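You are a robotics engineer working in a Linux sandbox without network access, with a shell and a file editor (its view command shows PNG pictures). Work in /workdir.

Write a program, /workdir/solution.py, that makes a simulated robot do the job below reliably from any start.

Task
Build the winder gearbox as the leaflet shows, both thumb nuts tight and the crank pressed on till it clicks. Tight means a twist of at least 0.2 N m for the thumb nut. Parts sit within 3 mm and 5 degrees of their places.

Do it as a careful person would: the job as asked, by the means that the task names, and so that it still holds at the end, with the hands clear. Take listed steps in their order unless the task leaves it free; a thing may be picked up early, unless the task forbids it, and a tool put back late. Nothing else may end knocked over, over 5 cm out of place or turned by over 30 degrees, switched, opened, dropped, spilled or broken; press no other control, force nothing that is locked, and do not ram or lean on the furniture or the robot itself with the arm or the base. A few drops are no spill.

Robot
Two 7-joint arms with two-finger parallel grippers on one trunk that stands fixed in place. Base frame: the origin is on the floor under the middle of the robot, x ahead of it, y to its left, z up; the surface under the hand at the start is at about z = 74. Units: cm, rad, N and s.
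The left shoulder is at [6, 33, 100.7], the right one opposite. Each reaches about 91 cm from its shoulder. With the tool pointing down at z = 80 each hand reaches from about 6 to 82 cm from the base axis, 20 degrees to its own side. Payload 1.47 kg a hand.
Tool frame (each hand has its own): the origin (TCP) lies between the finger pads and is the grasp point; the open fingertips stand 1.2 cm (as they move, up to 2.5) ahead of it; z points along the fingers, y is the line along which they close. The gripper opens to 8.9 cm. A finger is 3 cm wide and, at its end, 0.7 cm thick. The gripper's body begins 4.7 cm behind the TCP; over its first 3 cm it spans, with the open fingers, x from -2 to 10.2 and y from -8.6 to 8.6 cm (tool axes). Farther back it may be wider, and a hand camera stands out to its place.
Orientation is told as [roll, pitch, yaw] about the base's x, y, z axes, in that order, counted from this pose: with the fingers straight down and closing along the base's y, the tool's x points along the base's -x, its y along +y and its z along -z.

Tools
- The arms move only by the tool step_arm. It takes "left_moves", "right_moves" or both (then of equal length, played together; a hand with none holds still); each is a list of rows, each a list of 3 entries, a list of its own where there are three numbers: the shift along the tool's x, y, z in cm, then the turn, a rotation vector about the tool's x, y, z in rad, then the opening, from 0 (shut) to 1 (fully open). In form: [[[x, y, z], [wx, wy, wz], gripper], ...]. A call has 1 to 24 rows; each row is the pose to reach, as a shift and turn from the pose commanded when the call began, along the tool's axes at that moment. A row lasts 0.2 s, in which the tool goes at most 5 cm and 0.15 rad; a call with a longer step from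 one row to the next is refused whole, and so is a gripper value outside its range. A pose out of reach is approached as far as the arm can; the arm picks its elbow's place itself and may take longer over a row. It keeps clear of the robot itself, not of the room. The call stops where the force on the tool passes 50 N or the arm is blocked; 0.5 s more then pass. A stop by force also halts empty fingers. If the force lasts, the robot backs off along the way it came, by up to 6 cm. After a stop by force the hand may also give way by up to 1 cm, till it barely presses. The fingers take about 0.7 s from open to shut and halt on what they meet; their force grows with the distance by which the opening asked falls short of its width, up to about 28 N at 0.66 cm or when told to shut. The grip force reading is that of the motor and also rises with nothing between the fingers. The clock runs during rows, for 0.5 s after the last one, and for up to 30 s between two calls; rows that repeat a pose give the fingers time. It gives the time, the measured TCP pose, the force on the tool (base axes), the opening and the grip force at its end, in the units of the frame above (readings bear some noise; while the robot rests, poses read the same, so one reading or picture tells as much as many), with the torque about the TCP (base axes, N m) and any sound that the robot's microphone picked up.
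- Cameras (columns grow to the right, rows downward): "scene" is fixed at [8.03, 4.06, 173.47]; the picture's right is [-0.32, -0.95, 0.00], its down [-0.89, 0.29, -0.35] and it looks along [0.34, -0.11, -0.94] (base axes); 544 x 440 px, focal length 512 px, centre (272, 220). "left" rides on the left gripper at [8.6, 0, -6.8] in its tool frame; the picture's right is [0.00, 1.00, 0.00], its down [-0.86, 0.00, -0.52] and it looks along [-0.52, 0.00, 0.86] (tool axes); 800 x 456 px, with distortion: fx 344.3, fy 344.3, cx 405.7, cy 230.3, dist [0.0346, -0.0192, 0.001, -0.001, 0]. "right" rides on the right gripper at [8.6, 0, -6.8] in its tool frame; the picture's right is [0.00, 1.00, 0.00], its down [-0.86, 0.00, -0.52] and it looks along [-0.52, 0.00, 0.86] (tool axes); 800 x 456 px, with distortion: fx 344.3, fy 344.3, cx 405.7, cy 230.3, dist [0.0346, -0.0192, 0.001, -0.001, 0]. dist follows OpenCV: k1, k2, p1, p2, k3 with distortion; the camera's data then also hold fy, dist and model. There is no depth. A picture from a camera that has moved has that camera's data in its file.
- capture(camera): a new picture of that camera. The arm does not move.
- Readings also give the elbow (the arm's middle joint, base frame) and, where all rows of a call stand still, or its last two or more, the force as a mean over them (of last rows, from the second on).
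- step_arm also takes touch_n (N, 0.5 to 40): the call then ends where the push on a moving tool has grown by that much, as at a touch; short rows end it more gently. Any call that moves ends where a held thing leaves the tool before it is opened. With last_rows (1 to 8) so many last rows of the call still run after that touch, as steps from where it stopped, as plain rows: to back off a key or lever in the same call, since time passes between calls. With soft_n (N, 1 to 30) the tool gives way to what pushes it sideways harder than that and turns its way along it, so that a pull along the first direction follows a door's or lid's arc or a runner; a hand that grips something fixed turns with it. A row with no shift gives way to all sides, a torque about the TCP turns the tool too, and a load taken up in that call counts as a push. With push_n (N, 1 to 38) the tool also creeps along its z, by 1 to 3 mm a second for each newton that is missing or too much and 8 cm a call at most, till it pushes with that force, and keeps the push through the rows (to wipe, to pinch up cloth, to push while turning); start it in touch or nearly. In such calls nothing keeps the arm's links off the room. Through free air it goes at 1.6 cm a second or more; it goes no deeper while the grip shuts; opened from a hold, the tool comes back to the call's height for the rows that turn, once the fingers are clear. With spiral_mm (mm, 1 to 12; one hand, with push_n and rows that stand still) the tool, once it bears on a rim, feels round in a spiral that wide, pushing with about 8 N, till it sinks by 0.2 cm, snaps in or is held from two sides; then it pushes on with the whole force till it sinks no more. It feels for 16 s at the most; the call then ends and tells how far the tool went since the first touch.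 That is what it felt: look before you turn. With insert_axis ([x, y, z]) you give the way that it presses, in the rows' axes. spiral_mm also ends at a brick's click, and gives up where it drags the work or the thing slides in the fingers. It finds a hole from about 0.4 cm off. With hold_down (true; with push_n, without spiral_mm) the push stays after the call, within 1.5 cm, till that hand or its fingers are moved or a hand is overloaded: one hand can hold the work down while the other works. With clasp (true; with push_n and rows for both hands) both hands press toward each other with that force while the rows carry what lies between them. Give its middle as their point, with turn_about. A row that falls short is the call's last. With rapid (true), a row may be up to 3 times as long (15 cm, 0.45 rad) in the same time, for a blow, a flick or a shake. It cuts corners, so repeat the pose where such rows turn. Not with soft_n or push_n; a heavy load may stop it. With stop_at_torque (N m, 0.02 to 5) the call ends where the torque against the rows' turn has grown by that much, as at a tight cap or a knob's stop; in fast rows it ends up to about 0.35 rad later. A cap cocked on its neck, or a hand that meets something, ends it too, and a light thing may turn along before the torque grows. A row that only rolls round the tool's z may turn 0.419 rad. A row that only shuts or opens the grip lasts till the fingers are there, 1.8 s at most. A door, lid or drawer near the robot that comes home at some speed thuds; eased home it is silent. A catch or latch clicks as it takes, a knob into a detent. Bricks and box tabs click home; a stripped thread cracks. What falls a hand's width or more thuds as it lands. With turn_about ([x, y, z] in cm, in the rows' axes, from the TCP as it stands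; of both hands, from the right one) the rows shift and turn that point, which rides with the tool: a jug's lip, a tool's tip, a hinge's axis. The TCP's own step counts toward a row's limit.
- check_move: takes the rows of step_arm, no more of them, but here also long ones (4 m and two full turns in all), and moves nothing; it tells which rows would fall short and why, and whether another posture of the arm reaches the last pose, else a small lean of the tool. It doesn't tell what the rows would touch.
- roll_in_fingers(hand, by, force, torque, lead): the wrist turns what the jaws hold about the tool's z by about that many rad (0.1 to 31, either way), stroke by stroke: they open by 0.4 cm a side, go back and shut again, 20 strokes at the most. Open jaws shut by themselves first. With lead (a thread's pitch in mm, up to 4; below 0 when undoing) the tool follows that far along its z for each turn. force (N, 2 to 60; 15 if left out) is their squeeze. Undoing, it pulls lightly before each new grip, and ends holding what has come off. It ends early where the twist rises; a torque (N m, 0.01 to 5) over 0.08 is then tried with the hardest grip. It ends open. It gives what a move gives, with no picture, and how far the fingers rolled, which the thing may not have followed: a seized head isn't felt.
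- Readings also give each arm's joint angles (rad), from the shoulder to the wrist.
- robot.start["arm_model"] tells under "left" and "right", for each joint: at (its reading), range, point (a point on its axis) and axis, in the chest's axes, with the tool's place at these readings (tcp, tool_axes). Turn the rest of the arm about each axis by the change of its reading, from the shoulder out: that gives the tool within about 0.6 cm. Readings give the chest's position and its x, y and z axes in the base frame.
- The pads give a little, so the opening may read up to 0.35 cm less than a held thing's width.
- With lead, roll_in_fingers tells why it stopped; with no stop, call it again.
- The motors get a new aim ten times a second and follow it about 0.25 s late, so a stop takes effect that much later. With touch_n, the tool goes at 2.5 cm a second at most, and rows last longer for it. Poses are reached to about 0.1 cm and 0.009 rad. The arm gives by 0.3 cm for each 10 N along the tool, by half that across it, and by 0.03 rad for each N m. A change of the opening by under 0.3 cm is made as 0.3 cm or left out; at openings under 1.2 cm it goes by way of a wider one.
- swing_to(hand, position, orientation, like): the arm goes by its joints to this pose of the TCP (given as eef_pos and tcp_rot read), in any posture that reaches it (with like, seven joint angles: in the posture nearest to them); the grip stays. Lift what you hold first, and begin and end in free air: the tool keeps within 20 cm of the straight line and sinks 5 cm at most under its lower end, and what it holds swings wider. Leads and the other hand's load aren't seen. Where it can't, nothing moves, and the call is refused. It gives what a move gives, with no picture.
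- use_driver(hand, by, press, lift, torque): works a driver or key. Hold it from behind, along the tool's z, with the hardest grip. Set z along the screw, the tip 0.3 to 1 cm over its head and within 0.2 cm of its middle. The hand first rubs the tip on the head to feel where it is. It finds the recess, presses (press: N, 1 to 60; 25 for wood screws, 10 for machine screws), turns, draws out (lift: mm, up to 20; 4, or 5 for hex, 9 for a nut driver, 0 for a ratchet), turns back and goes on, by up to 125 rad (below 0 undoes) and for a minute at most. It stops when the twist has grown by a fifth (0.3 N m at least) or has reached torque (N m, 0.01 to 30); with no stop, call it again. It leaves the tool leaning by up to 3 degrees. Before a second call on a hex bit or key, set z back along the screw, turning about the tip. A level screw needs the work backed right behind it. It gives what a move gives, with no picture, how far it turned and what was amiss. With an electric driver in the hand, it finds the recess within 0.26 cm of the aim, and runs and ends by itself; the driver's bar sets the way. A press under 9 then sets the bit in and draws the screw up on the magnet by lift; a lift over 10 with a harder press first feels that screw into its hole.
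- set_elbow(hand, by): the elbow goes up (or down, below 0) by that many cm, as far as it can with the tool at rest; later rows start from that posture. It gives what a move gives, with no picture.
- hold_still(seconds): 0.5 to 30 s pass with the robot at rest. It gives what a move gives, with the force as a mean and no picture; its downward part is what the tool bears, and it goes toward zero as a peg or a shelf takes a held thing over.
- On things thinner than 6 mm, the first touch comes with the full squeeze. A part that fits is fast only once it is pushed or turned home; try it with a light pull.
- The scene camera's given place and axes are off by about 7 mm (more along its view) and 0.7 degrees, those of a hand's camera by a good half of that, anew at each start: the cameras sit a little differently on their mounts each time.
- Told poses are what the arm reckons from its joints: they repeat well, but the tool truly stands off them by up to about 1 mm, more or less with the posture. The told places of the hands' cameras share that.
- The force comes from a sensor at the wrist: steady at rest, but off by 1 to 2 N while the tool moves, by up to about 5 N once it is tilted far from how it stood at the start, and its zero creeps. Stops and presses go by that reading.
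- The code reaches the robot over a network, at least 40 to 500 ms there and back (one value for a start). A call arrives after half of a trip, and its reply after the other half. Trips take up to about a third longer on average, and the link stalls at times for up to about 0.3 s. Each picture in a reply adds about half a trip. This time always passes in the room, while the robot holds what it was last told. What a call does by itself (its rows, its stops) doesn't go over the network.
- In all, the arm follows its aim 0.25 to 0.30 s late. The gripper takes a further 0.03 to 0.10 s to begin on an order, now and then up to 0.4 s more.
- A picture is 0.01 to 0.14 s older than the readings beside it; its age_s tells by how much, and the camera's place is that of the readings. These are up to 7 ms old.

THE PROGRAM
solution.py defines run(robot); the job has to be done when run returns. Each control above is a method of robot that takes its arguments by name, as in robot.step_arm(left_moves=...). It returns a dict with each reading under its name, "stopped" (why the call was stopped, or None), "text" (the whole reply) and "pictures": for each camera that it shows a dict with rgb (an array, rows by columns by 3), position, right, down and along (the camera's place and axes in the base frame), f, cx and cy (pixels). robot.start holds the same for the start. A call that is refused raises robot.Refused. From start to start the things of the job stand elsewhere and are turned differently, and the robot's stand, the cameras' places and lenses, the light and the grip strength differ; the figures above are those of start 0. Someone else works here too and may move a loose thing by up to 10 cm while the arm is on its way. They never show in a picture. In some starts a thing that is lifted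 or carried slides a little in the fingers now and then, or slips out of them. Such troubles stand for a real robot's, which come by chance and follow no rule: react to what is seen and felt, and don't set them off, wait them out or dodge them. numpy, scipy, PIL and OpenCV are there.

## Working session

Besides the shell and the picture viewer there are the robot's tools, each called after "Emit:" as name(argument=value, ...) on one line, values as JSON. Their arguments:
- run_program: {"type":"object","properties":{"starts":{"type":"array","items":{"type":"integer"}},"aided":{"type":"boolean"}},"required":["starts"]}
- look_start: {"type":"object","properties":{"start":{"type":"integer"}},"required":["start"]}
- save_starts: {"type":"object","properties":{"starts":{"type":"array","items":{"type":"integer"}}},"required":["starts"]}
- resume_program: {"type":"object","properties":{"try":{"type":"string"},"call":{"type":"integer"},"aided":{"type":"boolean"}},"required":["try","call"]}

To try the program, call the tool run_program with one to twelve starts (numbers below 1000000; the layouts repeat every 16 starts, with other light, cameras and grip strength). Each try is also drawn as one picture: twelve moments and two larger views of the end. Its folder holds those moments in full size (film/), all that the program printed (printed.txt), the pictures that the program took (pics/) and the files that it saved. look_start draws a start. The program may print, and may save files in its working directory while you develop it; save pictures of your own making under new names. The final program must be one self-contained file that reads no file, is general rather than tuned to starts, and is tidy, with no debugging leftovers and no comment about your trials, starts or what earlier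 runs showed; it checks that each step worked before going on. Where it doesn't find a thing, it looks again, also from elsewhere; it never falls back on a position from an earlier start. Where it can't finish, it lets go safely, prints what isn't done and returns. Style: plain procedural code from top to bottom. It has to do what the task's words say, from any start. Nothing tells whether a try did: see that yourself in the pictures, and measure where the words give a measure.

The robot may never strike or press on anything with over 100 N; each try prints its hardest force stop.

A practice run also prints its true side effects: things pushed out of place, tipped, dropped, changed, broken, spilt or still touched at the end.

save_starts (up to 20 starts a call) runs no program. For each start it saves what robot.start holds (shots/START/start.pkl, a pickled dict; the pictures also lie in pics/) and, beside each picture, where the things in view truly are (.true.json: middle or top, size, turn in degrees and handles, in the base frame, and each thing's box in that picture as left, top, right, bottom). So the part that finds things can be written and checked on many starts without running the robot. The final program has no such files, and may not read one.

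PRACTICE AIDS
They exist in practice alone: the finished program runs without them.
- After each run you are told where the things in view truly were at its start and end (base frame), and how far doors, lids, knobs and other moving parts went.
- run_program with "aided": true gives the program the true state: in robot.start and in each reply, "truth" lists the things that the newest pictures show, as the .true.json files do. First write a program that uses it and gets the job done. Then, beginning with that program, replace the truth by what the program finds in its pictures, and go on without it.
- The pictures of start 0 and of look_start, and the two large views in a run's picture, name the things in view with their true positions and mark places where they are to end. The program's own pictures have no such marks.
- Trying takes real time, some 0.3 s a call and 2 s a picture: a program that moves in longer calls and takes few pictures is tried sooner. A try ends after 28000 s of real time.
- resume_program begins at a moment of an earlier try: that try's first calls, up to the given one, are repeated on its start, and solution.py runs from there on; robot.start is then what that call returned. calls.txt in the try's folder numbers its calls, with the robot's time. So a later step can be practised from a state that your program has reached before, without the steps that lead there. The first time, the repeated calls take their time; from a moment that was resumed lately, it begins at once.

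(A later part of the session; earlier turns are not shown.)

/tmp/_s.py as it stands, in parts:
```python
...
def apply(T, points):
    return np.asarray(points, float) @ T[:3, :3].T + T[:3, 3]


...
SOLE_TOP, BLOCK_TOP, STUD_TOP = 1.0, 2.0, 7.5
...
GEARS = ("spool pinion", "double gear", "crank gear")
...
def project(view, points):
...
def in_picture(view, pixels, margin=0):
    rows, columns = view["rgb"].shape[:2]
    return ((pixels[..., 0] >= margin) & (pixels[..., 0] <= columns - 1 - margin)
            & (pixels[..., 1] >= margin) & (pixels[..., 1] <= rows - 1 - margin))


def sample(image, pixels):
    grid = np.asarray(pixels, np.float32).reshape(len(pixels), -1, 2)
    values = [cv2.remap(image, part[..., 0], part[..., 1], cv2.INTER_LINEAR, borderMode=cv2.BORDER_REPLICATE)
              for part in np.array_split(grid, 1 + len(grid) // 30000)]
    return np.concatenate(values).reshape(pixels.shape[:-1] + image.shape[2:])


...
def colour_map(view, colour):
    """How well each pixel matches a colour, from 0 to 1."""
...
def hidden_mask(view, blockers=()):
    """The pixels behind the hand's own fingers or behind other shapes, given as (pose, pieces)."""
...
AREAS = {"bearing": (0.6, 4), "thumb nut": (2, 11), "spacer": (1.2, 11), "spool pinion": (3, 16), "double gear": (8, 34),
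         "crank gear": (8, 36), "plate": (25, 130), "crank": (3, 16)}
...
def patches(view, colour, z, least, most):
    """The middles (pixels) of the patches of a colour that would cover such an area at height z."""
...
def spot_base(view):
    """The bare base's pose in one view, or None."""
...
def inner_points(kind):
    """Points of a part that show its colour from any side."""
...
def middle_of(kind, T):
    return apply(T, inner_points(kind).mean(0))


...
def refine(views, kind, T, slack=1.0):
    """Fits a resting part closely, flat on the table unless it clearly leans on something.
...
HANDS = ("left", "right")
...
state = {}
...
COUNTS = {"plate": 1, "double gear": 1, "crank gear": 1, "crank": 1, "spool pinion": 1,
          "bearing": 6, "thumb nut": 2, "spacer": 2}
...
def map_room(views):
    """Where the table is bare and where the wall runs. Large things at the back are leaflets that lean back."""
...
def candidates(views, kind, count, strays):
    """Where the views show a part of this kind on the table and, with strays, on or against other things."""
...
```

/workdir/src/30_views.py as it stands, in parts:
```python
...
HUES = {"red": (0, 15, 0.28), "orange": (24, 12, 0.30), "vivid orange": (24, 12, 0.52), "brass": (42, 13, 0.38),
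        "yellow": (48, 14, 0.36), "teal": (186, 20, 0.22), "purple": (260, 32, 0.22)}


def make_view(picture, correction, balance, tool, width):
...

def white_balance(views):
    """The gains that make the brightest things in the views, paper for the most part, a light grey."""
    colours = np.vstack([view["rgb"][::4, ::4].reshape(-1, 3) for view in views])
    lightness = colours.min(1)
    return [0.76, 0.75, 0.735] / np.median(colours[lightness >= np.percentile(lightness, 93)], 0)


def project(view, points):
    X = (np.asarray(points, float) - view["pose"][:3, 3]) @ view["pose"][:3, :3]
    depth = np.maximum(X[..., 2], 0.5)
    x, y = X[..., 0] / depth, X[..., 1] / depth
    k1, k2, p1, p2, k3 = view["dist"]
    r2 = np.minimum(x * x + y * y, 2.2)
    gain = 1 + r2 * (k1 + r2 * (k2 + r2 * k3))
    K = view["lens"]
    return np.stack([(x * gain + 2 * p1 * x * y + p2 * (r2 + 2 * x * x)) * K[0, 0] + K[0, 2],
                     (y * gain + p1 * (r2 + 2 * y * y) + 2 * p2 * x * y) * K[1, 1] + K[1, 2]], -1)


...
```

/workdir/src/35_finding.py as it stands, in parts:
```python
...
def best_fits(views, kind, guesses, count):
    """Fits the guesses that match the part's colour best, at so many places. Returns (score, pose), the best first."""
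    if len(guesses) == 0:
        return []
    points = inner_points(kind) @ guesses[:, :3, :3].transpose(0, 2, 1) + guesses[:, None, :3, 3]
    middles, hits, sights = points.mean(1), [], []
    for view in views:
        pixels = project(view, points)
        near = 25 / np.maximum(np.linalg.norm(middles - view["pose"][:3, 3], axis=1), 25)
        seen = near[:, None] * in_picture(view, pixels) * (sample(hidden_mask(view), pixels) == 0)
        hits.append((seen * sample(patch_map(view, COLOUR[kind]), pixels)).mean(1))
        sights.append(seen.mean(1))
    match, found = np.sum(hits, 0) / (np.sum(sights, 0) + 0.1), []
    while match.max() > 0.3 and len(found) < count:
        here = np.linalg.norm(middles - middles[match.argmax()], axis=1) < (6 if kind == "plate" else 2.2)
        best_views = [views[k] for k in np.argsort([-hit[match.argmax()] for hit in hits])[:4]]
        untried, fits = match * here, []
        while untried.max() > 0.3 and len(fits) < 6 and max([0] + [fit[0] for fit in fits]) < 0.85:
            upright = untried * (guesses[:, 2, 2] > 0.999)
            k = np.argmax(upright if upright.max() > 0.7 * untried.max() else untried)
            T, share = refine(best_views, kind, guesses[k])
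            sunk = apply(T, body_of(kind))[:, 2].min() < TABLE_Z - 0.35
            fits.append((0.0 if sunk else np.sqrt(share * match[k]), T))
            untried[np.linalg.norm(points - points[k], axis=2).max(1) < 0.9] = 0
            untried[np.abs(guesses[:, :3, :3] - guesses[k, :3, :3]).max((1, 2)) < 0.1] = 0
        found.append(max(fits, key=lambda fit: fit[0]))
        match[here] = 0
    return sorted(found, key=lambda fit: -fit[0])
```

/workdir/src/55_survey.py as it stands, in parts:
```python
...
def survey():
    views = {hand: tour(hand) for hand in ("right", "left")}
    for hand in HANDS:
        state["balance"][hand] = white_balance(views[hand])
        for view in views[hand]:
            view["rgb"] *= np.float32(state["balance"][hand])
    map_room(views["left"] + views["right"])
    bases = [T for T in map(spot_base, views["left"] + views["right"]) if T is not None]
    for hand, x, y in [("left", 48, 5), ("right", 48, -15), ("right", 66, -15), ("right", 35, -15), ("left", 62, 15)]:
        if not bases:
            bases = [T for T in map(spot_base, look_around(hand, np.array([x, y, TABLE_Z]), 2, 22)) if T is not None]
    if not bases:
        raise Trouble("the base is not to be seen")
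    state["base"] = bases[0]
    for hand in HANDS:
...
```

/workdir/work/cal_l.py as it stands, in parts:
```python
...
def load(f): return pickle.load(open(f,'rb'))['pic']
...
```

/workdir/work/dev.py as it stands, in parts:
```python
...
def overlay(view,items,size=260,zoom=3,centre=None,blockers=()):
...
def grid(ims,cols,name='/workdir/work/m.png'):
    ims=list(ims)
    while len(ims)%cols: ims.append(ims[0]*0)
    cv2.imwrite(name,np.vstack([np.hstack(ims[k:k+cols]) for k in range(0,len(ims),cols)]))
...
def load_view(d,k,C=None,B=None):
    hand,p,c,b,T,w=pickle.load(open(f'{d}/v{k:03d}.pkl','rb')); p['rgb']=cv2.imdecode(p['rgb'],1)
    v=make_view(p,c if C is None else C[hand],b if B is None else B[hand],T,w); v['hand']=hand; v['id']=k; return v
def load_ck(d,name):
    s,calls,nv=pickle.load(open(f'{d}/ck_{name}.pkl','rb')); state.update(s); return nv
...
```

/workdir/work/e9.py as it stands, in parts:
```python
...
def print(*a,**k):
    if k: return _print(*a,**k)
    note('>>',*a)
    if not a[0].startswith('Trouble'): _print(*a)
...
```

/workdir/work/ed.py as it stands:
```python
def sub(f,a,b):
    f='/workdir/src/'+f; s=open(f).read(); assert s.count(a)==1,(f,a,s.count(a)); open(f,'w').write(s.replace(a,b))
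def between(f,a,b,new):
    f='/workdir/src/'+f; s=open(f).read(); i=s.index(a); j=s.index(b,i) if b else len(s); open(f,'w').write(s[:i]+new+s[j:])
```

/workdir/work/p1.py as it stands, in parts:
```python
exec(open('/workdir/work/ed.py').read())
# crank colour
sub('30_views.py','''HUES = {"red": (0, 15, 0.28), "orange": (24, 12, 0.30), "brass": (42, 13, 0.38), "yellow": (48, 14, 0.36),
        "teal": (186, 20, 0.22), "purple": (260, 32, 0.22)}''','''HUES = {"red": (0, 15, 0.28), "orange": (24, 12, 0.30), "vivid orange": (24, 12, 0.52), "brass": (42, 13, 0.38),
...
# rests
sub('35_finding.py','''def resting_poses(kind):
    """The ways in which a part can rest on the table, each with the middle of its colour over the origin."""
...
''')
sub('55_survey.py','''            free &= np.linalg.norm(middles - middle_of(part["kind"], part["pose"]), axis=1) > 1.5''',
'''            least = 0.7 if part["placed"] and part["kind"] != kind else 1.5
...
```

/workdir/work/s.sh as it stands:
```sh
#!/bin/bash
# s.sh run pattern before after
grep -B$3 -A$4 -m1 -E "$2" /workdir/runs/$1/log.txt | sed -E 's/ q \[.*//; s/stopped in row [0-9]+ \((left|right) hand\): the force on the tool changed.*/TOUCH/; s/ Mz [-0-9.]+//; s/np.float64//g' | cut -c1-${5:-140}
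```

View /workdir/work/m.png

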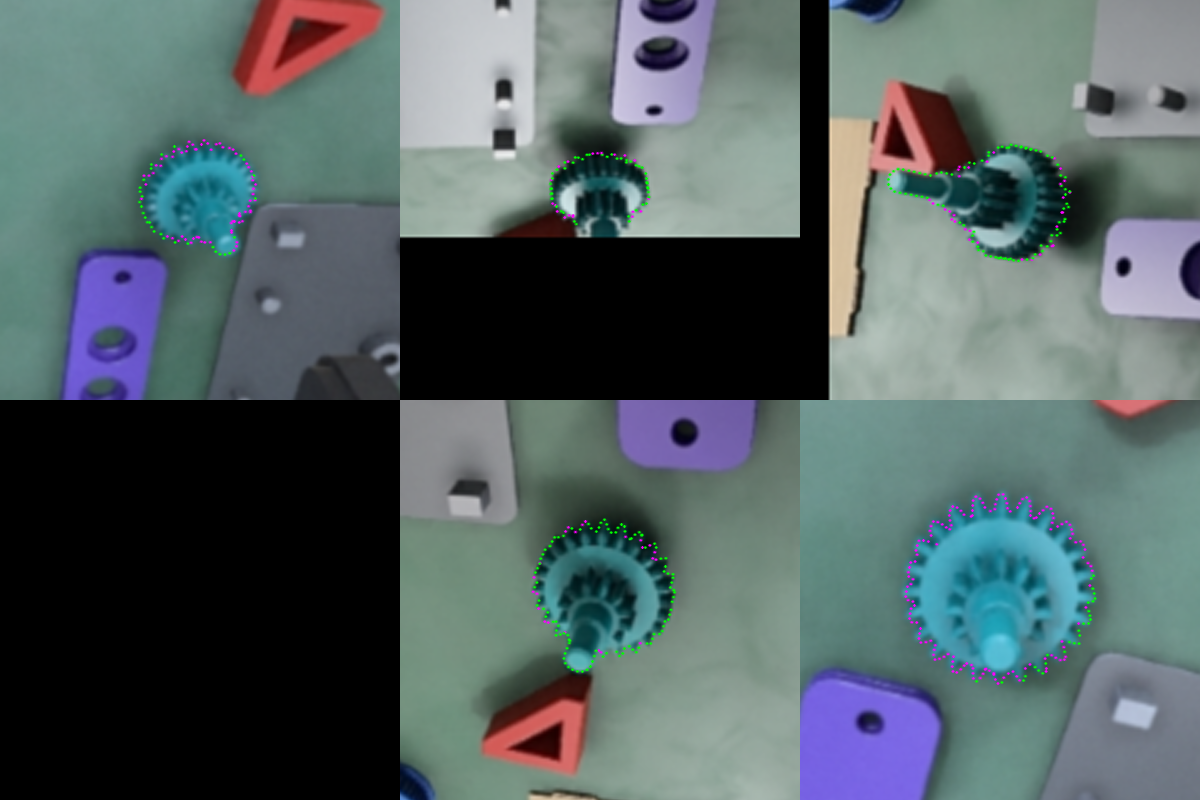

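```bash
cd /workdir && cat > work/t10.py <<'EOF'
exec(open('/workdir/work/dev.py').read())
import colorsys
out=[]
for d in sorted(glob.glob('/workdir/runs/032_start*')+glob.glob('/workdir/runs/036_start*')):
    nv=load_ck(d,'0'); one={h:1.0 for h in HANDS}
    vs=[load_view(d,k,state['correction'],one) for k in range(1,17)]
    for h in HANDS:
        V=[v for v in vs if v['hand']==h]; rec={'run':d[-2:],'hand':h,'bal':state['balance'][h]}
        def col(pts,V=V):
            c=[]
            for v in V:
                px=project(v,pts); ok=in_picture(v,px,3)&(sample(hidden_mask(v),px[None])[0]==0)&((pts-v['pose'][:3,3])@v['pose'][:3,2]>3)
                c.append(sample(v['rgb'],px[None])[0][ok])
            c=np.vstack(c); return np.median(c,0) if len(c) else np.full(3,np.nan)
        rec['sole']=col(apply(state['base'],[(x,y,SOLE_TOP) for x in np.arange(-7,7.1,0.5) for y in (3.0,3.5,4.0)]))
        rec['block']=col(apply(state['base'],[(x,y,BLOCK_TOP) for x in np.arange(-7,7.1,0.5) for y in (-1.8,1.8)]))
        rec['table']=np.median(np.vstack([v['rgb'][::4,::4][colour_map(dict(v,rgb=v['rgb']*np.float32(state['balance'][h]),maps={}),'green')[::4,::4]>0.5] for v in V[:4]]),0)
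        for p in state['parts']:
            if p['kind'] in GEARS+('plate','crank','thumb nut','bearing') and p['pose'] is not None: rec[p['kind']]=col(apply(p['pose'],inner_points(p['kind'])))
        out.append(rec)
pickle.dump(out,open('/workdir/work/cols.pkl','wb'))
EOF
python work/t10.py; cat > work/t11.py <<'EOF'
import pickle,numpy as np,colorsys
np.set_printoptions(precision=2,suppress=True,linewidth=200)
R=pickle.load(open('/workdir/work/cols.pkl','rb'))
def hs(c): h,s,v=colorsys.rgb_to_hsv(*c); return h*360,s,v
for name,f in dict(none=lambda r:np.ones(3),bright=lambda r:r['bal'],sole=lambda r:1/r['sole'],block=lambda r:1/r['block'],table=lambda r:np.array([0.39,0.49,0.43])/r['table']).items():
    print(name)
    for k in ('table','sole','double gear','spool pinion','crank gear','plate','thumb nut'):
        a=np.array([hs(r[k]*f(r)) for r in R if k in r and not np.isnan(r[k]).any()])
        print('   %-13s'%k,len(a),'hue',np.percentile(a[:,0],[0,10,50,90,100]).round(0),'sat',np.percentile(a[:,1],[0,10,50,90,100]),'val',np.percentile(a[:,2],[0,50,100]))
for h in ('left','right'): print(h,np.array([r['bal'] for r in R if r['hand']==h]).T)
EOF
python work/t11.py
```

```text
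none
   table         48 hue [101. 108. 129. 148. 156.] sat [0.23 0.24 0.29 0.32 0.35] val [0.24 0.32 0.42]
   sole          48 hue [ 18.  27.  52. 250. 360.] sat [0.   0.02 0.07 0.16 0.2 ] val [0.25 0.4  0.65]
   double gear   48 hue [142. 171. 178. 185. 189.] sat [0.66 0.73 0.79 0.83 0.87] val [0.11 0.21 0.36]
   spool pinion  48 hue [40. 43. 46. 49. 51.] sat [0.75 0.83 0.89 0.92 0.95] val [0.24 0.46 0.76]
   crank gear    48 hue [13. 17. 22. 27. 29.] sat [0.72 0.85 0.9  0.93 0.95] val [0.19 0.48 0.81]
   plate         48 hue [248. 252. 255. 261. 268.] sat [0.42 0.48 0.58 0.64 0.67] val [0.34 0.54 0.77]
   thumb nut     48 hue [36. 38. 43. 45. 53.] sat [0.39 0.64 0.76 0.82 0.84] val [0.28 0.37 0.49]
bright
   table         48 hue [121. 128. 141. 154. 162.] sat [0.24 0.27 0.31 0.36 0.38] val [0.24 0.34 0.46]
   sole          48 hue [ 15.  30. 186. 222. 343.] sat [0.01 0.02 0.06 0.18 0.22] val [0.32 0.43 0.59]
   double gear   48 hue [142. 175. 182. 188. 191.] sat [0.65 0.73 0.8  0.85 0.88] val [0.12 0.22 0.42]
   spool pinion  48 hue [43. 45. 48. 53. 55.] sat [0.73 0.83 0.88 0.91 0.94] val [0.21 0.46 0.7 ]
   crank gear    48 hue [14. 17. 23. 28. 32.] sat [0.73 0.84 0.88 0.93 0.95] val [0.17 0.49 0.71]
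   plate         48 hue [247. 248. 252. 256. 261.] sat [0.43 0.49 0.6  0.65 0.68] val [0.38 0.57 0.85]
   thumb nut     48 hue [38. 41. 44. 51. 56.] sat [0.31 0.54 0.74 0.81 0.82] val [0.27 0.36 0.45]
sole
   table         48 hue [126. 131. 135. 142. 146.] sat [0.23 0.24 0.28 0.31 0.35] val [0.51 0.83 1.1 ]
   sole          48 hue [  0.   0.   0. 300. 300.] sat [0. 0. 0. 0. 0.] val [1. 1. 1.]
   double gear   48 hue [143. 176. 182. 183. 185.] sat [0.65 0.74 0.79 0.83 0.86] val [0.24 0.57 1.02]
   spool pinion  48 hue [43. 44. 47. 49. 50.] sat [0.73 0.83 0.88 0.91 0.94] val [0.44 1.08 2.05]
   crank gear    48 hue [14. 18. 23. 26. 31.] sat [0.74 0.85 0.89 0.93 0.95] val [0.39 1.21 2.2 ]
   plate         48 hue [250. 252. 254. 257. 258.] sat [0.42 0.49 0.59 0.64 0.66] val [0.66 1.35 1.96]
   thumb nut     48 hue [38. 40. 43. 45. 46.] sat [0.45 0.64 0.76 0.8  0.82] val [0.48 0.89 1.3 ]
block
   table         48 hue [122. 129. 135. 140. 142.] sat [0.25 0.26 0.3  0.34 0.35] val [1.5  2.31 3.02]
   sole          48 hue [ 50.  75. 126. 191. 205.] sat [0.01 0.02 0.04 0.06 0.09] val [2.38 2.83 3.31]
   double gear   48 hue [142. 177. 180. 182. 183.] sat [0.65 0.74 0.79 0.82 0.86] val [0.71 1.57 2.79]
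   spool pinion  48 hue [43. 46. 48. 51. 53.] sat [0.72 0.83 0.88 0.91 0.94] val [1.3  3.01 5.5 ]
   crank gear    48 hue [15. 18. 23. 27. 32.] sat [0.75 0.85 0.89 0.93 0.95] val [1.09 3.05 5.8 ]
   plate         48 hue [249. 250. 253. 256. 257.] sat [0.43 0.48 0.58 0.63 0.66] val [1.99 3.68 5.28]
   thumb nut     48 hue [40. 41. 45. 47. 51.] sat [0.47 0.64 0.75 0.79 0.81] val [1.34 2.45 3.51]
table
   table         48 hue [144. 144. 144. 144. 144.] sat [0.2 0.2 0.2 0.2 0.2] val [0.49 0.49 0.49]
   sole          48 hue [262. 271. 297. 323. 335.] sat [0.07 0.08 0.11 0.14 0.18] val [0.49 0.67 1.08]
   double gear   48 hue [146. 186. 188. 190. 193.] sat [0.6  0.73 0.79 0.83 0.87] val [0.22 0.35 0.59]
   spool pinion  48 hue [36. 38. 42. 44. 46.] sat [0.73 0.84 0.88 0.91 0.94] val [0.35 0.71 1.15]
   crank gear    48 hue [10. 15. 20. 23. 28.] sat [0.75 0.85 0.9  0.93 0.96] val [0.32 0.77 1.2 ]
   plate         48 hue [254. 254. 257. 261. 264.] sat [0.48 0.55 0.63 0.67 0.7 ] val [0.57 0.95 1.33]
   thumb nut     48 hue [30. 33. 37. 40. 43.] sat [0.45 0.64 0.76 0.8  0.82] val [0.41 0.61 0.91]
left [[0.86 0.87 1.13 0.95 0.87 0.97 1.03 0.9  0.98 0.87 0.99 1.04 1.   0.93 1.04 0.99 1.27 1.19 1.13 0.96 0.88 1.12 0.98 0.93]
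 [0.89 1.05 1.14 1.01 0.97 0.94 1.16 1.02 1.14 0.99 1.02 1.15 1.15 1.02 1.1  1.07 1.25 1.2  1.32 1.09 0.96 1.16 1.1  0.98]
 [0.9  1.16 1.27 1.07 1.04 0.94 1.28 1.17 1.28 1.13 1.05 1.16 1.31 1.07 1.05 1.18 1.27 1.29 1.51 1.35 1.01 1.23 1.23 1.1 ]]
right [[0.86 0.89 0.89 0.99 0.94 0.95 1.16 1.02 0.89 1.01 0.93 0.99 0.98 1.04 0.99 0.97 1.12 0.98 1.01 1.26 0.98 1.07 1.   1.01]
 [0.86 0.87 0.9  1.04 0.93 0.97 1.19 1.03 0.96 0.97 0.93 0.99 1.07 1.07 1.   0.97 1.1  0.98 1.04 1.32 0.99 1.08 1.05 1.06]
 [0.87 0.84 0.91 1.12 0.95 1.   1.21 1.02 1.   0.94 0.96 0.97 1.14 1.09 0.97 0.95 1.1  0.94 1.08 1.43 0.97 1.15 1.15 1.13]]
```

```bash
cd /workdir && cat > work/p2.py <<'EOF'
exec(open('/workdir/work/ed.py').read())
between('30_views.py','def white_balance','def project','''def colour_balance(views):
    """The gains that undo a camera's cast: they give the green mat, which fills most of the views, its own colour."""
    colours = np.vstack([view["rgb"][::4, ::4].reshape(-1, 3) for view in views])
    mat = (colours.argmax(1) == 1) & (colours[:, 1] > 1.12 * colours.min(1))
    return MAT_COLOUR / np.median(colours[mat], 0) if mat.mean() > 0.1 else np.ones(3)


''')
sub('30_views.py','''"teal": (186, 20, 0.22), "purple": (260, 32, 0.22)}
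''','''"teal": (186, 20, 0.22), "purple": (260, 32, 0.22)}
MAT_COLOUR = np.array([0.245, 0.34, 0.27])
''')
sub('55_survey.py','''        state["balance"][hand] = white_balance(views[hand])
        for view in views[hand]:
            view["rgb"] *= np.float32(state["balance"][hand])
''','''        gains = colour_balance(views[hand])
        state["balance"][hand] *= gains
        for view in views[hand]:
            view["rgb"] *= np.float32(gains)
''')
EOF
python work/p2.py; sed -i "s/rec={'run':d\[-2:\],'hand':h,'bal':state\['balance'\]\[h\]}/rec={'run':d[-2:],'hand':h,'bal':colour_balance(V[:4])}/" work/t10.py; python work/t10.py; python work/t11.py | sed -n '9,16p;41,50p'
```

```text
bright
   table         48 hue [133. 135. 135. 136. 138.] sat [0.26 0.28 0.28 0.29 0.33] val [0.28 0.34 0.35]
   sole          48 hue [  0.  17. 148. 307. 350.] sat [0.01 0.01 0.03 0.06 0.09] val [0.3  0.42 0.69]
   double gear   48 hue [142. 178. 181. 183. 184.] sat [0.64 0.73 0.79 0.83 0.87] val [0.14 0.22 0.32]
   spool pinion  48 hue [41. 43. 48. 50. 53.] sat [0.73 0.84 0.88 0.91 0.94] val [0.22 0.43 0.7 ]
   crank gear    48 hue [13. 17. 23. 27. 32.] sat [0.75 0.85 0.9  0.93 0.96] val [0.2  0.49 0.72]
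   plate         48 hue [251. 252. 254. 257. 260.] sat [0.42 0.5  0.58 0.64 0.66] val [0.36 0.58 0.83]
   thumb nut     48 hue [36. 39. 44. 47. 51.] sat [0.44 0.63 0.76 0.8  0.82] val [0.26 0.36 0.57]
left [[0.8  0.87 1.04 0.89 0.99 0.92 0.84 0.72 0.87 0.87 0.95 0.93 0.93 0.8  1.17 0.87 1.27 1.11 0.88 0.82 0.84 1.07 0.86 0.97]
 [0.85 0.93 1.05 0.9  0.97 0.92 0.91 0.8  0.92 0.93 0.97 0.97 1.03 0.84 1.12 0.87 1.24 1.07 0.99 0.89 0.83 1.07 0.91 0.99]
 [0.83 0.93 1.08 0.94 1.03 0.89 0.94 0.84 0.9  0.98 0.98 0.92 1.16 0.83 1.01 0.83 1.28 1.08 1.07 0.96 0.78 1.15 1.   1.03]]
right [[1.01 1.15 0.93 1.22 1.17 1.16 1.35 0.93 1.07 1.51 1.18 1.15 1.16 1.18 1.26 1.09 1.53 1.1  1.01 1.17 1.28 1.34 1.08 1.35]
 [1.01 1.06 0.96 1.24 1.11 1.18 1.35 0.97 1.15 1.38 1.16 1.11 1.27 1.24 1.21 1.07 1.41 1.05 1.08 1.25 1.2  1.31 1.15 1.4 ]
 [1.   0.99 0.97 1.39 1.15 1.21 1.41 0.98 1.2  1.37 1.22 1.05 1.47 1.27 1.13 1.03 1.49 1.01 1.17 1.43 1.14 1.45 1.32 1.56]]
```

```bash
cd /workdir && cat > work/p2.py <<'EOF'
exec(open('/workdir/work/ed.py').read())
sub('30_views.py','''    return MAT_COLOUR / np.median(colours[mat], 0) if mat.mean() > 0.1 else np.ones(3)
''','''    gains = MAT_COLOUR / np.median(colours[mat], 0) if mat.mean() > 0.1 else np.ones(3)
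    return gains / gains.mean()
''')
sub('30_views.py','MAT_COLOUR = np.array([0.245, 0.34, 0.27])','MAT_COLOUR = np.array([0.72, 1.0, 0.79])')
sub('30_views.py','"teal": (186, 20, 0.22), "purple": (260, 32, 0.22)','"teal": (183, 20, 0.22), "purple": (258, 30, 0.22)')
EOF
python work/p2.py; cat > work/t12.py <<'EOF'
exec(open('/workdir/work/dev.py').read())
import sys
for d in sys.argv[1:]:
    nv=load_ck(d,'0'); one={h:1.0 for h in HANDS}; old=dict(state['balance'])
    raw=[load_view(d,k,state['correction'],one) for k in range(1,17)]
    new={h:colour_balance([v for v in raw if v['hand']==h][:4]) for h in HANDS}
    known=[dict(p) for p in state['parts']]
    for name,B in (('old',old),('new',new)):
        vs=[load_view(d,k,state['correction'],B) for k in range(1,17)]; map_room(vs)
        for p in state['parts']: p['pose']=None
        row=[]
        for kind in COUNTS:
            good,bad=[],[0]; seen=[]
            for s,T in candidates(vs,kind,COUNTS[kind],False):
                near=[i for i,p in enumerate(known) if p['kind']==kind and p['pose'] is not None and np.linalg.norm(middle_of(kind,T)-middle_of(kind,p['pose']))<1]
                if near and near[0] not in seen: good.append(s); seen.append(near[0])
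                elif not near: bad.append(s)
            row.append('%d:%02d/%02d'%(len(good),100*min(good or [0]),100*max(bad)))
        print(d[-2:],name,'base',sum(spot_base(v) is not None for v in vs),'wall %.1f bare %d'%(state['wall'],state['bare'].sum()/1000),*row,flush=True)
EOF
(python work/t12.py runs/032_start* > /tmp/a.txt &  python work/t12.py runs/036_start* > /tmp/b.txt; wait); echo "plate dbl crankg crank pinion bearing nut spacer"; cat /tmp/a.txt /tmp/b.txt
```

```text
plate dbl crankg crank pinion bearing nut spacer
32 old base 13 wall -49.8 bare 99 1:90/00 1:85/00 1:89/23 1:93/38 1:84/42 6:70/00 2:90/49 2:84/49
32 new base 12 wall -49.8 bare 100 1:89/00 1:84/00 1:88/36 1:93/37 1:86/41 6:69/00 2:89/50 2:80/51
33 old base 13 wall -54.5 bare 84 1:71/00 1:78/27 1:76/30 1:81/36 1:71/42 6:66/24 2:77/48 2:75/49
33 new base 14 wall -55.0 bare 90 1:70/00 1:75/00 1:77/30 1:93/37 1:74/42 6:63/24 2:80/51 2:79/53
34 old base 14 wall -59.5 bare 92 1:89/00 1:82/31 1:78/29 1:92/36 1:89/53 6:57/00 2:84/45 2:86/53
34 new base 14 wall -59.5 bare 95 1:89/00 1:81/00 1:87/29 1:92/34 1:89/52 6:59/00 2:84/45 2:78/53
35 old base 13 wall -49.8 bare 88 1:85/00 1:86/00 1:77/32 1:94/42 1:90/36 6:67/00 2:93/45 2:86/46
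35 new base 13 wall -49.5 bare 88 1:85/00 1:85/00 1:77/36 1:95/42 1:91/44 6:68/00 2:93/44 2:85/44
36 old base 13 wall -59.8 bare 91 1:77/00 1:79/31 1:87/30 1:91/47 1:86/39 6:79/00 2:93/49 2:90/59
36 new base 14 wall -59.5 bare 90 1:77/00 1:79/28 1:88/30 1:92/45 1:88/38 6:74/00 2:93/46 2:91/48
37 old base 13 wall -49.8 bare 99 1:89/00 1:81/00 1:87/35 1:93/29 1:89/46 6:70/00 2:95/48 2:82/47
37 new base 13 wall -49.8 bare 101 1:89/00 1:80/00 1:86/34 1:93/28 1:88/45 6:67/00 2:95/49 2:79/49
38 old base 10 wall -49.8 bare 76 1:88/00 1:78/20 1:86/25 1:92/26 1:89/36 6:62/30 2:90/55 2:89/51
38 new base 11 wall -49.5 bare 78 1:89/00 1:82/00 1:86/25 1:92/26 1:90/39 6:63/30 2:90/57 2:89/51
39 old base 13 wall -55.2 bare 85 1:64/00 1:76/22 1:69/29 1:78/22 1:76/37 6:49/20 2:82/50 2:73/52
39 new base 13 wall -55.2 bare 89 1:64/00 1:78/00 1:69/30 1:80/23 1:77/39 6:45/23 2:84/49 2:72/52
40 old base 11 wall -49.8 bare 84 1:79/53 1:69/18 1:81/33 1:87/28 1:85/54 6:74/28 2:81/45 2:71/44
40 new base 13 wall -49.8 bare 93 1:79/56 1:73/19 1:80/31 1:88/26 1:89/56 6:75/29 2:81/49 2:79/52
41 old base 13 wall -49.8 bare 91 1:84/00 1:78/00 1:85/28 1:88/27 1:90/63 6:65/00 2:84/49 2:76/55
41 new base 13 wall -49.8 bare 94 1:84/00 1:77/00 1:83/30 1:90/29 1:92/65 6:63/00 2:85/55 2:76/57
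42 old base 13 wall -50.0 bare 92 1:83/00 1:78/29 1:74/27 1:90/17 1:83/38 6:57/16 2:90/45 2:79/52
42 new base 13 wall -50.0 bare 92 1:83/00 1:78/36 1:74/28 1:90/24 1:85/37 6:54/18 2:90/49 2:80/51
43 old base 10 wall -49.5 bare 86 1:78/00 1:71/26 1:74/48 1:86/41 1:84/36 6:64/00 2:87/59 2:75/45
43 new base 11 wall -49.8 bare 87 1:78/00 1:49/00 1:74/47 1:87/37 1:85/28 6:61/00 2:87/56 2:78/42
44 old base 11 wall -49.8 bare 87 1:83/00 1:78/28 1:76/36 1:93/33 1:94/40 6:72/27 2:92/45 2:78/50
44 new base 11 wall -49.5 bare 87 1:84/00 1:81/26 1:76/31 1:93/32 1:95/40 6:72/27 2:92/44 2:78/50
45 old base 13 wall -54.8 bare 91 1:85/00 1:82/32 1:72/27 1:83/39 1:90/36 6:41/00 2:90/63 2:79/48
45 new base 14 wall -55.0 bare 93 1:85/00 1:82/00 1:72/22 1:84/31 1:91/24 6:43/00 2:90/62 2:78/53
46 old base 13 wall -59.5 bare 94 1:84/00 1:80/38 1:85/32 1:93/24 1:75/41 6:57/20 2:92/49 2:76/58
46 new base 14 wall -59.8 bare 96 1:84/00 1:84/37 1:86/31 1:93/20 1:74/40 6:62/23 2:92/49 2:79/59
47 old base 11 wall -49.5 bare 81 1:83/00 1:42/30 1:71/28 1:88/33 1:71/54 6:64/33 2:88/55 2:73/52
47 new base 11 wall -49.8 bare 90 1:79/00 1:77/31 1:72/29 1:89/32 1:72/57 6:64/34 2:87/50 2:74/49
48 old base 12 wall -49.8 bare 99 1:77/40 1:79/00 1:83/35 1:92/35 1:82/33 6:69/00 2:86/45 2:77/53
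48 new base 12 wall -49.8 bare 98 1:79/38 1:79/00 1:83/33 1:92/34 1:81/33 6:66/00 2:86/44 2:78/52
51 old base 11 wall -49.8 bare 92 1:83/00 1:86/00 1:81/33 1:90/29 1:84/43 6:68/00 2:93/42 2:74/49
51 new base 12 wall -49.8 bare 93 1:82/00 1:89/00 1:82/34 1:92/30 1:87/45 6:67/00 2:92/41 2:74/48
54 old base 11 wall -50.0 bare 83 1:87/00 1:83/00 1:84/29 1:95/00 1:87/36 6:62/32 2:92/52 2:83/47
54 new base 11 wall -49.8 bare 83 1:87/00 1:82/00 1:84/26 1:95/00 1:86/38 6:63/32 2:92/46 2:83/47
55 old base 13 wall -55.0 bare 84 1:87/00 1:80/00 1:84/43 1:88/35 1:94/34 6:57/30 2:85/56 1:85/53
55 new base 13 wall -55.0 bare 88 1:85/00 1:82/00 1:84/40 1:90/35 1:95/35 6:60/32 2:90/56 1:85/80
57 old base 10 wall -49.8 bare 79 1:76/00 1:43/25 1:82/25 1:79/26 1:88/55 6:75/31 2:78/46 2:84/51
57 new base 13 wall -50.0 bare 91 1:75/00 1:82/00 1:84/28 1:88/36 1:92/58 6:68/29 2:84/52 2:87/50
59 old base 11 wall -49.8 bare 86 1:81/00 1:77/00 1:82/27 1:93/21 1:86/32 6:71/00 2:95/65 2:78/53
59 new base 11 wall -49.8 bare 85 1:81/00 1:75/00 1:82/32 1:93/23 1:87/31 6:71/00 2:96/66 2:76/54
60 old base 11 wall -49.8 bare 89 1:87/00 1:81/00 1:82/32 1:89/31 1:92/32 6:71/00 2:91/49 2:69/51
60 new base 11 wall -49.8 bare 89 1:86/00 1:81/00 1:81/36 1:90/30 1:92/32 6:72/00 2:91/48 2:68/51
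61 old base 14 wall -55.0 bare 89 1:87/00 1:82/17 1:69/27 1:95/29 1:91/38 6:43/00 2:74/57 2:74/52
61 new base 14 wall -54.8 bare 89 1:87/00 1:81/00 1:69/27 1:95/30 1:92/38 6:44/00 2:76/55 2:76/52
```

```bash
cd /workdir && cat > work/t9.py <<'EOF'
exec(open('/workdir/work/dev.py').read())
d='/workdir/runs/032_start43'; nv=load_ck(d,'0'); one={h:1.0 for h in HANDS}; old=dict(state['balance'])
raw=[load_view(d,k,state['correction'],one) for k in range(1,17)]
new={h:colour_balance([v for v in raw if v['hand']==h][:4]) for h in HANDS}; print(old,new)
p=[p for p in state['parts'] if p['kind']=='double gear'][0]; T=p['pose']; print(T[:3,3],T[:3,2]); p['pose']=None
vs=[load_view(d,k,state['correction'],new) for k in range(1,17)]; map_room(vs)
print([(s,T[:3,3],T[:3,2]) for s,T in candidates(vs,'double gear',1,False)])
ims=[]
for v in vs:
    px=project(v,middle_of('double gear',T))
    if in_picture(v,px,10) and (T[:3,3]-v['pose'][:3,3])@v['pose'][:3,2]>3 and len(ims)<8:
        T2,s=refine([v],'double gear',T,0.4); m=sample(colour_map(v,'teal'),project(v,apply(T,inner_points('double gear')))[None]).mean()
        print(v['id'],v['hand'],round(s,2),round(m,2),len(patches(v,'teal',76,*AREAS['double gear'])))
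        ims.append(overlay(v,[('double gear',T2)],size=120,zoom=2.5))
grid(ims,4)
EOF
python work/t9.py
```

```text
{'left': array([1.036, 1.15 , 1.162]), 'right': array([0.991, 0.994, 0.966])} {'left': array([0.992, 1.033, 0.975]), 'right': array([1.044, 1.008, 0.948])}
[57.372 20.213 74.269] [ 0. -0.  1.]
[(np.float64(0.4957988326705056), array([57.425, 20.039, 74.102]), array([-0., -0.,  1.]))]
1 right 0.75 0.88 1
2 right 0.82 0.95 1
5 left 0.68 1.0 1
6 left 0.73 1.0 1
7 left 0.71 1.0 1
8 left 0.81 1.0 1
9 left 0.68 0.89 1
10 left 0.88 0.99 1
```

View /workdir/work/m.png

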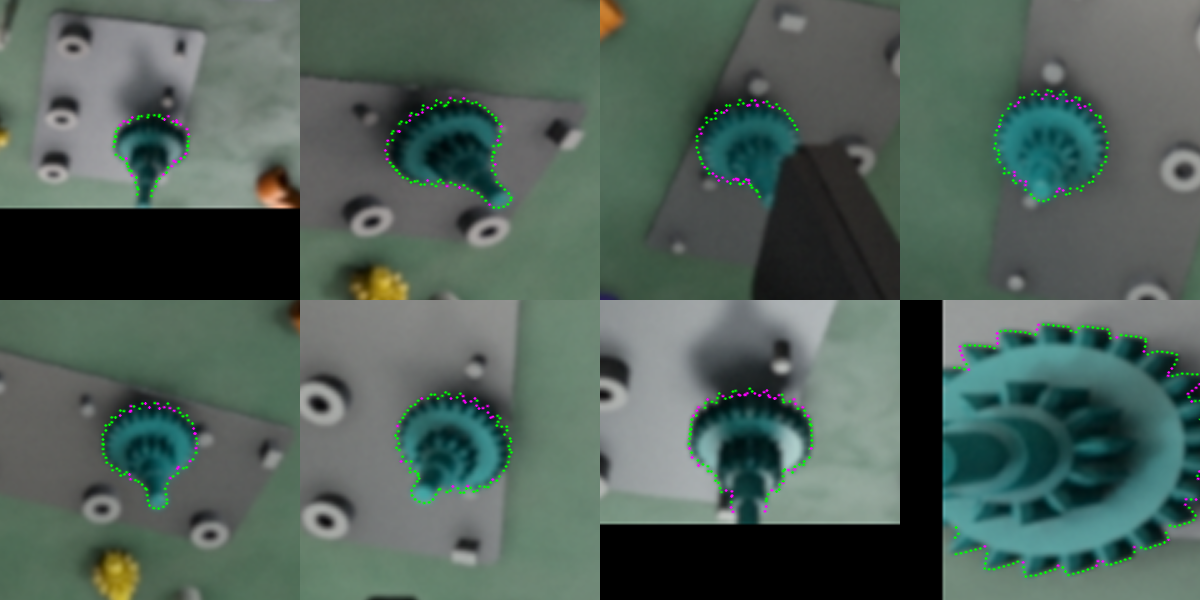

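```bash
cd /workdir && cat > work/p2.py <<'EOF'
exec(open('/workdir/work/ed.py').read())
sub('35_finding.py','''            T, share = refine(best_views, kind, guesses[k])
''','''            T, share = refine(best_views, kind, guesses[k])
            if 0.2 < share < 0.6:
                T, share = max((T, share), refine(best_views, kind, T), key=lambda fit: fit[1])
''')
EOF
python work/p2.py; sed -i "s/for name,B in (('old',old),('new',new)):/for name,B in (('new',new),):/" work/t12.py; time (python work/t12.py runs/032_start{33,39,40,41,43} > /tmp/a.txt &  python work/t12.py runs/036_start{45,47,55,59,61} > /tmp/b.txt; wait); cat /tmp/a.txt /tmp/b.txt; work/s.sh 036_start51 "crank gear does not go in" 32 3 150 | grep -v " fit "
```

```text
33 new base 14 wall -55.0 bare 90 1:70/00 1:75/00 1:77/30 1:93/37 1:74/44 6:64/24 2:80/52 2:79/53
39 new base 13 wall -55.2 bare 89 1:64/00 1:78/00 1:70/35 1:80/23 1:77/39 6:46/23 2:84/51 2:72/53
40 new base 13 wall -49.8 bare 93 1:79/56 1:73/19 1:80/31 1:88/26 1:89/57 6:75/29 2:81/49 2:79/52
41 new base 13 wall -49.8 bare 94 1:84/00 1:77/00 1:83/30 1:90/29 1:92/65 6:63/00 2:85/55 2:76/58
43 new base 11 wall -49.8 bare 87 1:78/00 1:75/00 1:74/48 1:87/41 1:85/28 6:61/00 2:87/59 2:78/43
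45 new base 14 wall -55.0 bare 93 1:85/00 1:82/00 1:73/22 1:84/31 1:91/36 6:43/00 2:90/62 2:78/54
47 new base 11 wall -49.8 bare 90 1:79/00 1:77/31 1:72/29 1:89/32 1:72/64 6:64/34 2:87/52 2:74/50
55 new base 13 wall -55.0 bare 88 1:85/00 1:82/00 1:84/46 1:90/35 1:95/39 6:60/32 2:90/56 1:85/80
59 new base 11 wall -49.8 bare 85 1:81/00 1:76/00 1:82/28 1:93/23 1:87/31 6:72/00 2:96/66 2:76/54
61 new base 14 wall -54.8 bare 89 1:87/00 1:81/00 1:69/27 1:95/30 1:92/00 6:44/00 2:76/56 2:76/55
  #151 300s swin r [33.0, -32.99, 104.02] [-0.004, -0.005, 1.572] F [0.2, -0.2, 0.4] w 0.0   
  #152 301s step l [32.99, 40.03, 103.99] [-0.002, -0.002, -1.571] F [0.0, 0.2, 0.1] w 2.27   
  #153 303s swin l [55.78, 22.0, 92.78] [0.002, 0.002, -1.832] F [0.2, -0.1, 0.2] w 2.27   
  view 32 left
   at [55.858 21.898 74.387] [-0.  0.  1.] 0.0
  #155 305s step l [55.81, 21.9, 86.23] [0.0, 0.002, -1.832] F [-0.2, 0.2, 0.1] w 2.27   
  view 33 left
   at [55.819 21.933 74.46 ] [-0.  0.  1.] 0.0
  #157 307s step l [55.83, 21.91, 85.32] [0.0, 0.002, -1.832] F [-0.1, 0.0, -0.1] w 2.27   
  #158 310s step l [55.77, 21.92, 81.86] [0.0, 0.002, -1.832] F [-0.2, 0.2, -0.1] w 2.27 {'touch_n': 3.5}  
  #159 312s step l [55.78, 21.91, 81.89] [0.0, 0.002, -1.832] F [-0.4, -0.1, 0.1] w 0.97   
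  #160 314s step l [55.82, 21.95, 89.85] [0.0, 0.002, -1.832] F [-0.6, 0.0, -0.9] w 0.97   
FIT crank gear [-3.63  0.    1.4 ] left
  #161 317s swin l [51.66, -3.44, 91.85] [-0.002, 0.004, 1.569] F [-0.3, 0.0, -0.6] w 0.97   
  view 34 left
   held was [0.009 0.    7.411] [ 0.001  0.    -1.   ] 1.309 tool-aim [ 0.147 -0.05   0.023]
   held now [-0.131 -0.035  7.822] [-0.014  0.    -1.   ] 1.309
   base moves [-0.016 -0.03 ] -0.0008
  #163 319s step l [58.5, -3.73, 92.22] [-0.003, -0.012, 1.567] F [-0.2, 0.0, -0.3] w 0.97   
  #164 324s step l [58.58, -3.69, 84.69] [-0.003, -0.012, 1.569] F [-0.3, -0.1, -0.2] w 0.97 {'touch_n': 4}  
   goal [58.559 -3.709 83.22 ]
  #165 326s step l [58.61, -3.74, 83.89] [-0.003, -0.01, 1.569] F [-0.2, 0.1, 0.4] w 0.97 {'touch_n': 3} TOUCH
  #166 332s step l [58.58, -3.66, 83.87] [0.0, -0.016, 1.567] F [-0.1, 0.4, 2.4] w 0.97 {'push_n': 3.5}  
  #167 334s step l [58.55, -3.63, 83.88] [0.002, -0.017, 1.569] F [-0.3, -0.1, 1.1] w 0.97 {'touch_n': 3} TOUCH
  #168 339s step l [58.59, -3.64, 83.86] [-0.004, -0.014, 1.571] F [0.4, -0.1, 2.8] w 0.97 {'push_n': 3.5}  
  #169 341s step l [58.63, -3.67, 83.87] [0.002, -0.018, 1.567] F [-0.3, -0.1, 1.1] w 0.97 {'touch_n': 4} TOUCH
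  #170 347s step l [58.68, -3.63, 83.86] [0.002, -0.012, 1.571] F [0.4, 0.5, 3.8] w 0.97 {'push_n': 4.5}  
  #171 349s step l [58.63, -3.61, 83.86] [0.0, -0.012, 1.571] F [0.1, 0.2, 1.2] w 0.97 {'touch_n': 6} TOUCH
  #172 354s step l [58.67, -3.78, 83.86] [-0.007, -0.014, 1.575] F [-0.3, 0.4, 4.8] w 0.97 {'push_n': 6.5}  
  #173 356s step l [58.62, -3.77, 83.86] [-0.002, -0.016, 1.573] F [0.0, -0.6, 0.4] w 0.97 {'touch_n': 7} TOUCH
>> Trouble: the crank gear does not go in.
  #174 358s step l [58.53, -3.71, 92.23] [-0.002, -0.016, 1.573] F [-0.3, -0.3, -0.7] w 0.97   
FIT crank gear [-3.63  0.    1.4 ] left
  #175 360s swin l [51.54, -3.7, 92.27] [-0.002, -0.017, 1.564] F [-0.1, -0.3, -0.6] w 0.97   
real	1m58.077s
user	3m45.825s
sys	0m1.323s
```

```bash
cd /workdir && for s in 44 54 59; do echo == $s; grep -B7 -A5 "no clear way" runs/036_start$s/log.txt | grep -v " fit " | sed -E 's/stopped in row [0-9]+ \((left|right) hand\): the force on the tool changed.*q \[/TOUCH q [/; s/ Mz [-0-9.]+//; s/ F \[[^]]*\]//; s/np.float64//g' | cut -c1-170; done
```

```text
== 44
  #454 1007s step r [33.02, -32.97, 104.0] [0.004, 0.002, 1.571] w 3.33    q [-0.216 -0.738  0.155  2.443  0.103  1.433  1.454]
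  #455 1008s swin l [33.95, -9.99, 84.97] [-0.005, 0.484, 2.059] w 1.48    q [ 1.056  0.138 -0.021  2.466  0.346  0.058 -0.386]
  view 81 left
   held was [-3.877  4.279  1.732] [ 1.    -0.012 -0.011] -1.583 tool-aim [-0.06   0.092 -0.008]
   held now [-3.746  4.297  1.683] [ 0.999 -0.022 -0.029] -1.59
>> Trouble: the right hand has no clear way.
  #457 1010s step l [34.0, -9.91, 88.45] [-0.005, 0.482, 2.059] w 1.48    q [ 1.098  0.044 -0.089  2.457  0.206  0.162 -0.267]
HAND OVER
  view 82 left
   held was [-3.746  4.297  1.683] [ 0.999 -0.022 -0.029] -1.59 tool-aim [-0.001  0.187 -0.038]
== 54
  #511 1102s step r [33.0, -32.99, 104.02] [0.0, 0.0, 1.574] w 3.33    q [-0.218 -0.74   0.154  2.445  0.105  1.431  1.449]
  #512 1105s swin l [34.01, -9.95, 84.96] [-0.007, 0.481, 2.063] w 1.47    q [ 1.052  0.138 -0.021  2.468  0.309  0.058 -0.349]
  view 83 left
   held was [-3.992  4.241  1.746] [ 1.    -0.009 -0.012] -1.579 tool-aim [ 0.078  0.115 -0.045]
   held now [-3.947  4.249  1.737] [ 1.    -0.015 -0.018] -1.585
>> Trouble: the right hand has no clear way.
  #514 1107s step l [34.04, -9.91, 88.64] [-0.007, 0.48, 2.065] w 1.47    q [ 1.087  0.04  -0.084  2.456  0.176  0.168 -0.237]
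HAND OVER
  view 84 left
   held was [-3.947  4.249  1.737] [ 1.    -0.015 -0.018] -1.585 tool-aim [0.135 0.138 0.01 ]
== 59
  #463 991s step r [33.0, -33.0, 103.99] [-0.004, 0.0, 1.571] w 3.33    q [-0.223 -0.745  0.159  2.45   0.108  1.428  1.449]
  #464 993s swin l [34.0, -10.0, 84.93] [-0.001, 0.478, 2.066] w 1.49    q [ 0.944  0.14   0.075  2.468  0.248  0.059 -0.302]
  view 84 left
   held was [-3.973  4.263  1.689] [ 1.    -0.004 -0.018] -1.574 tool-aim [-0.001  0.019 -0.024]
   held now [-3.935  4.306  1.687] [ 1.    -0.014 -0.008] -1.584
>> Trouble: the right hand has no clear way.
  #466 995s step l [33.99, -9.93, 88.52] [-0.001, 0.478, 2.068] w 1.49    q [ 0.963  0.042  0.04   2.454  0.175  0.171 -0.236]
HAND OVER
  view 85 left
   held was [-3.935  4.306  1.687] [ 1.    -0.014 -0.008] -1.584 tool-aim [ 0.041  0.092 -0.058]
```

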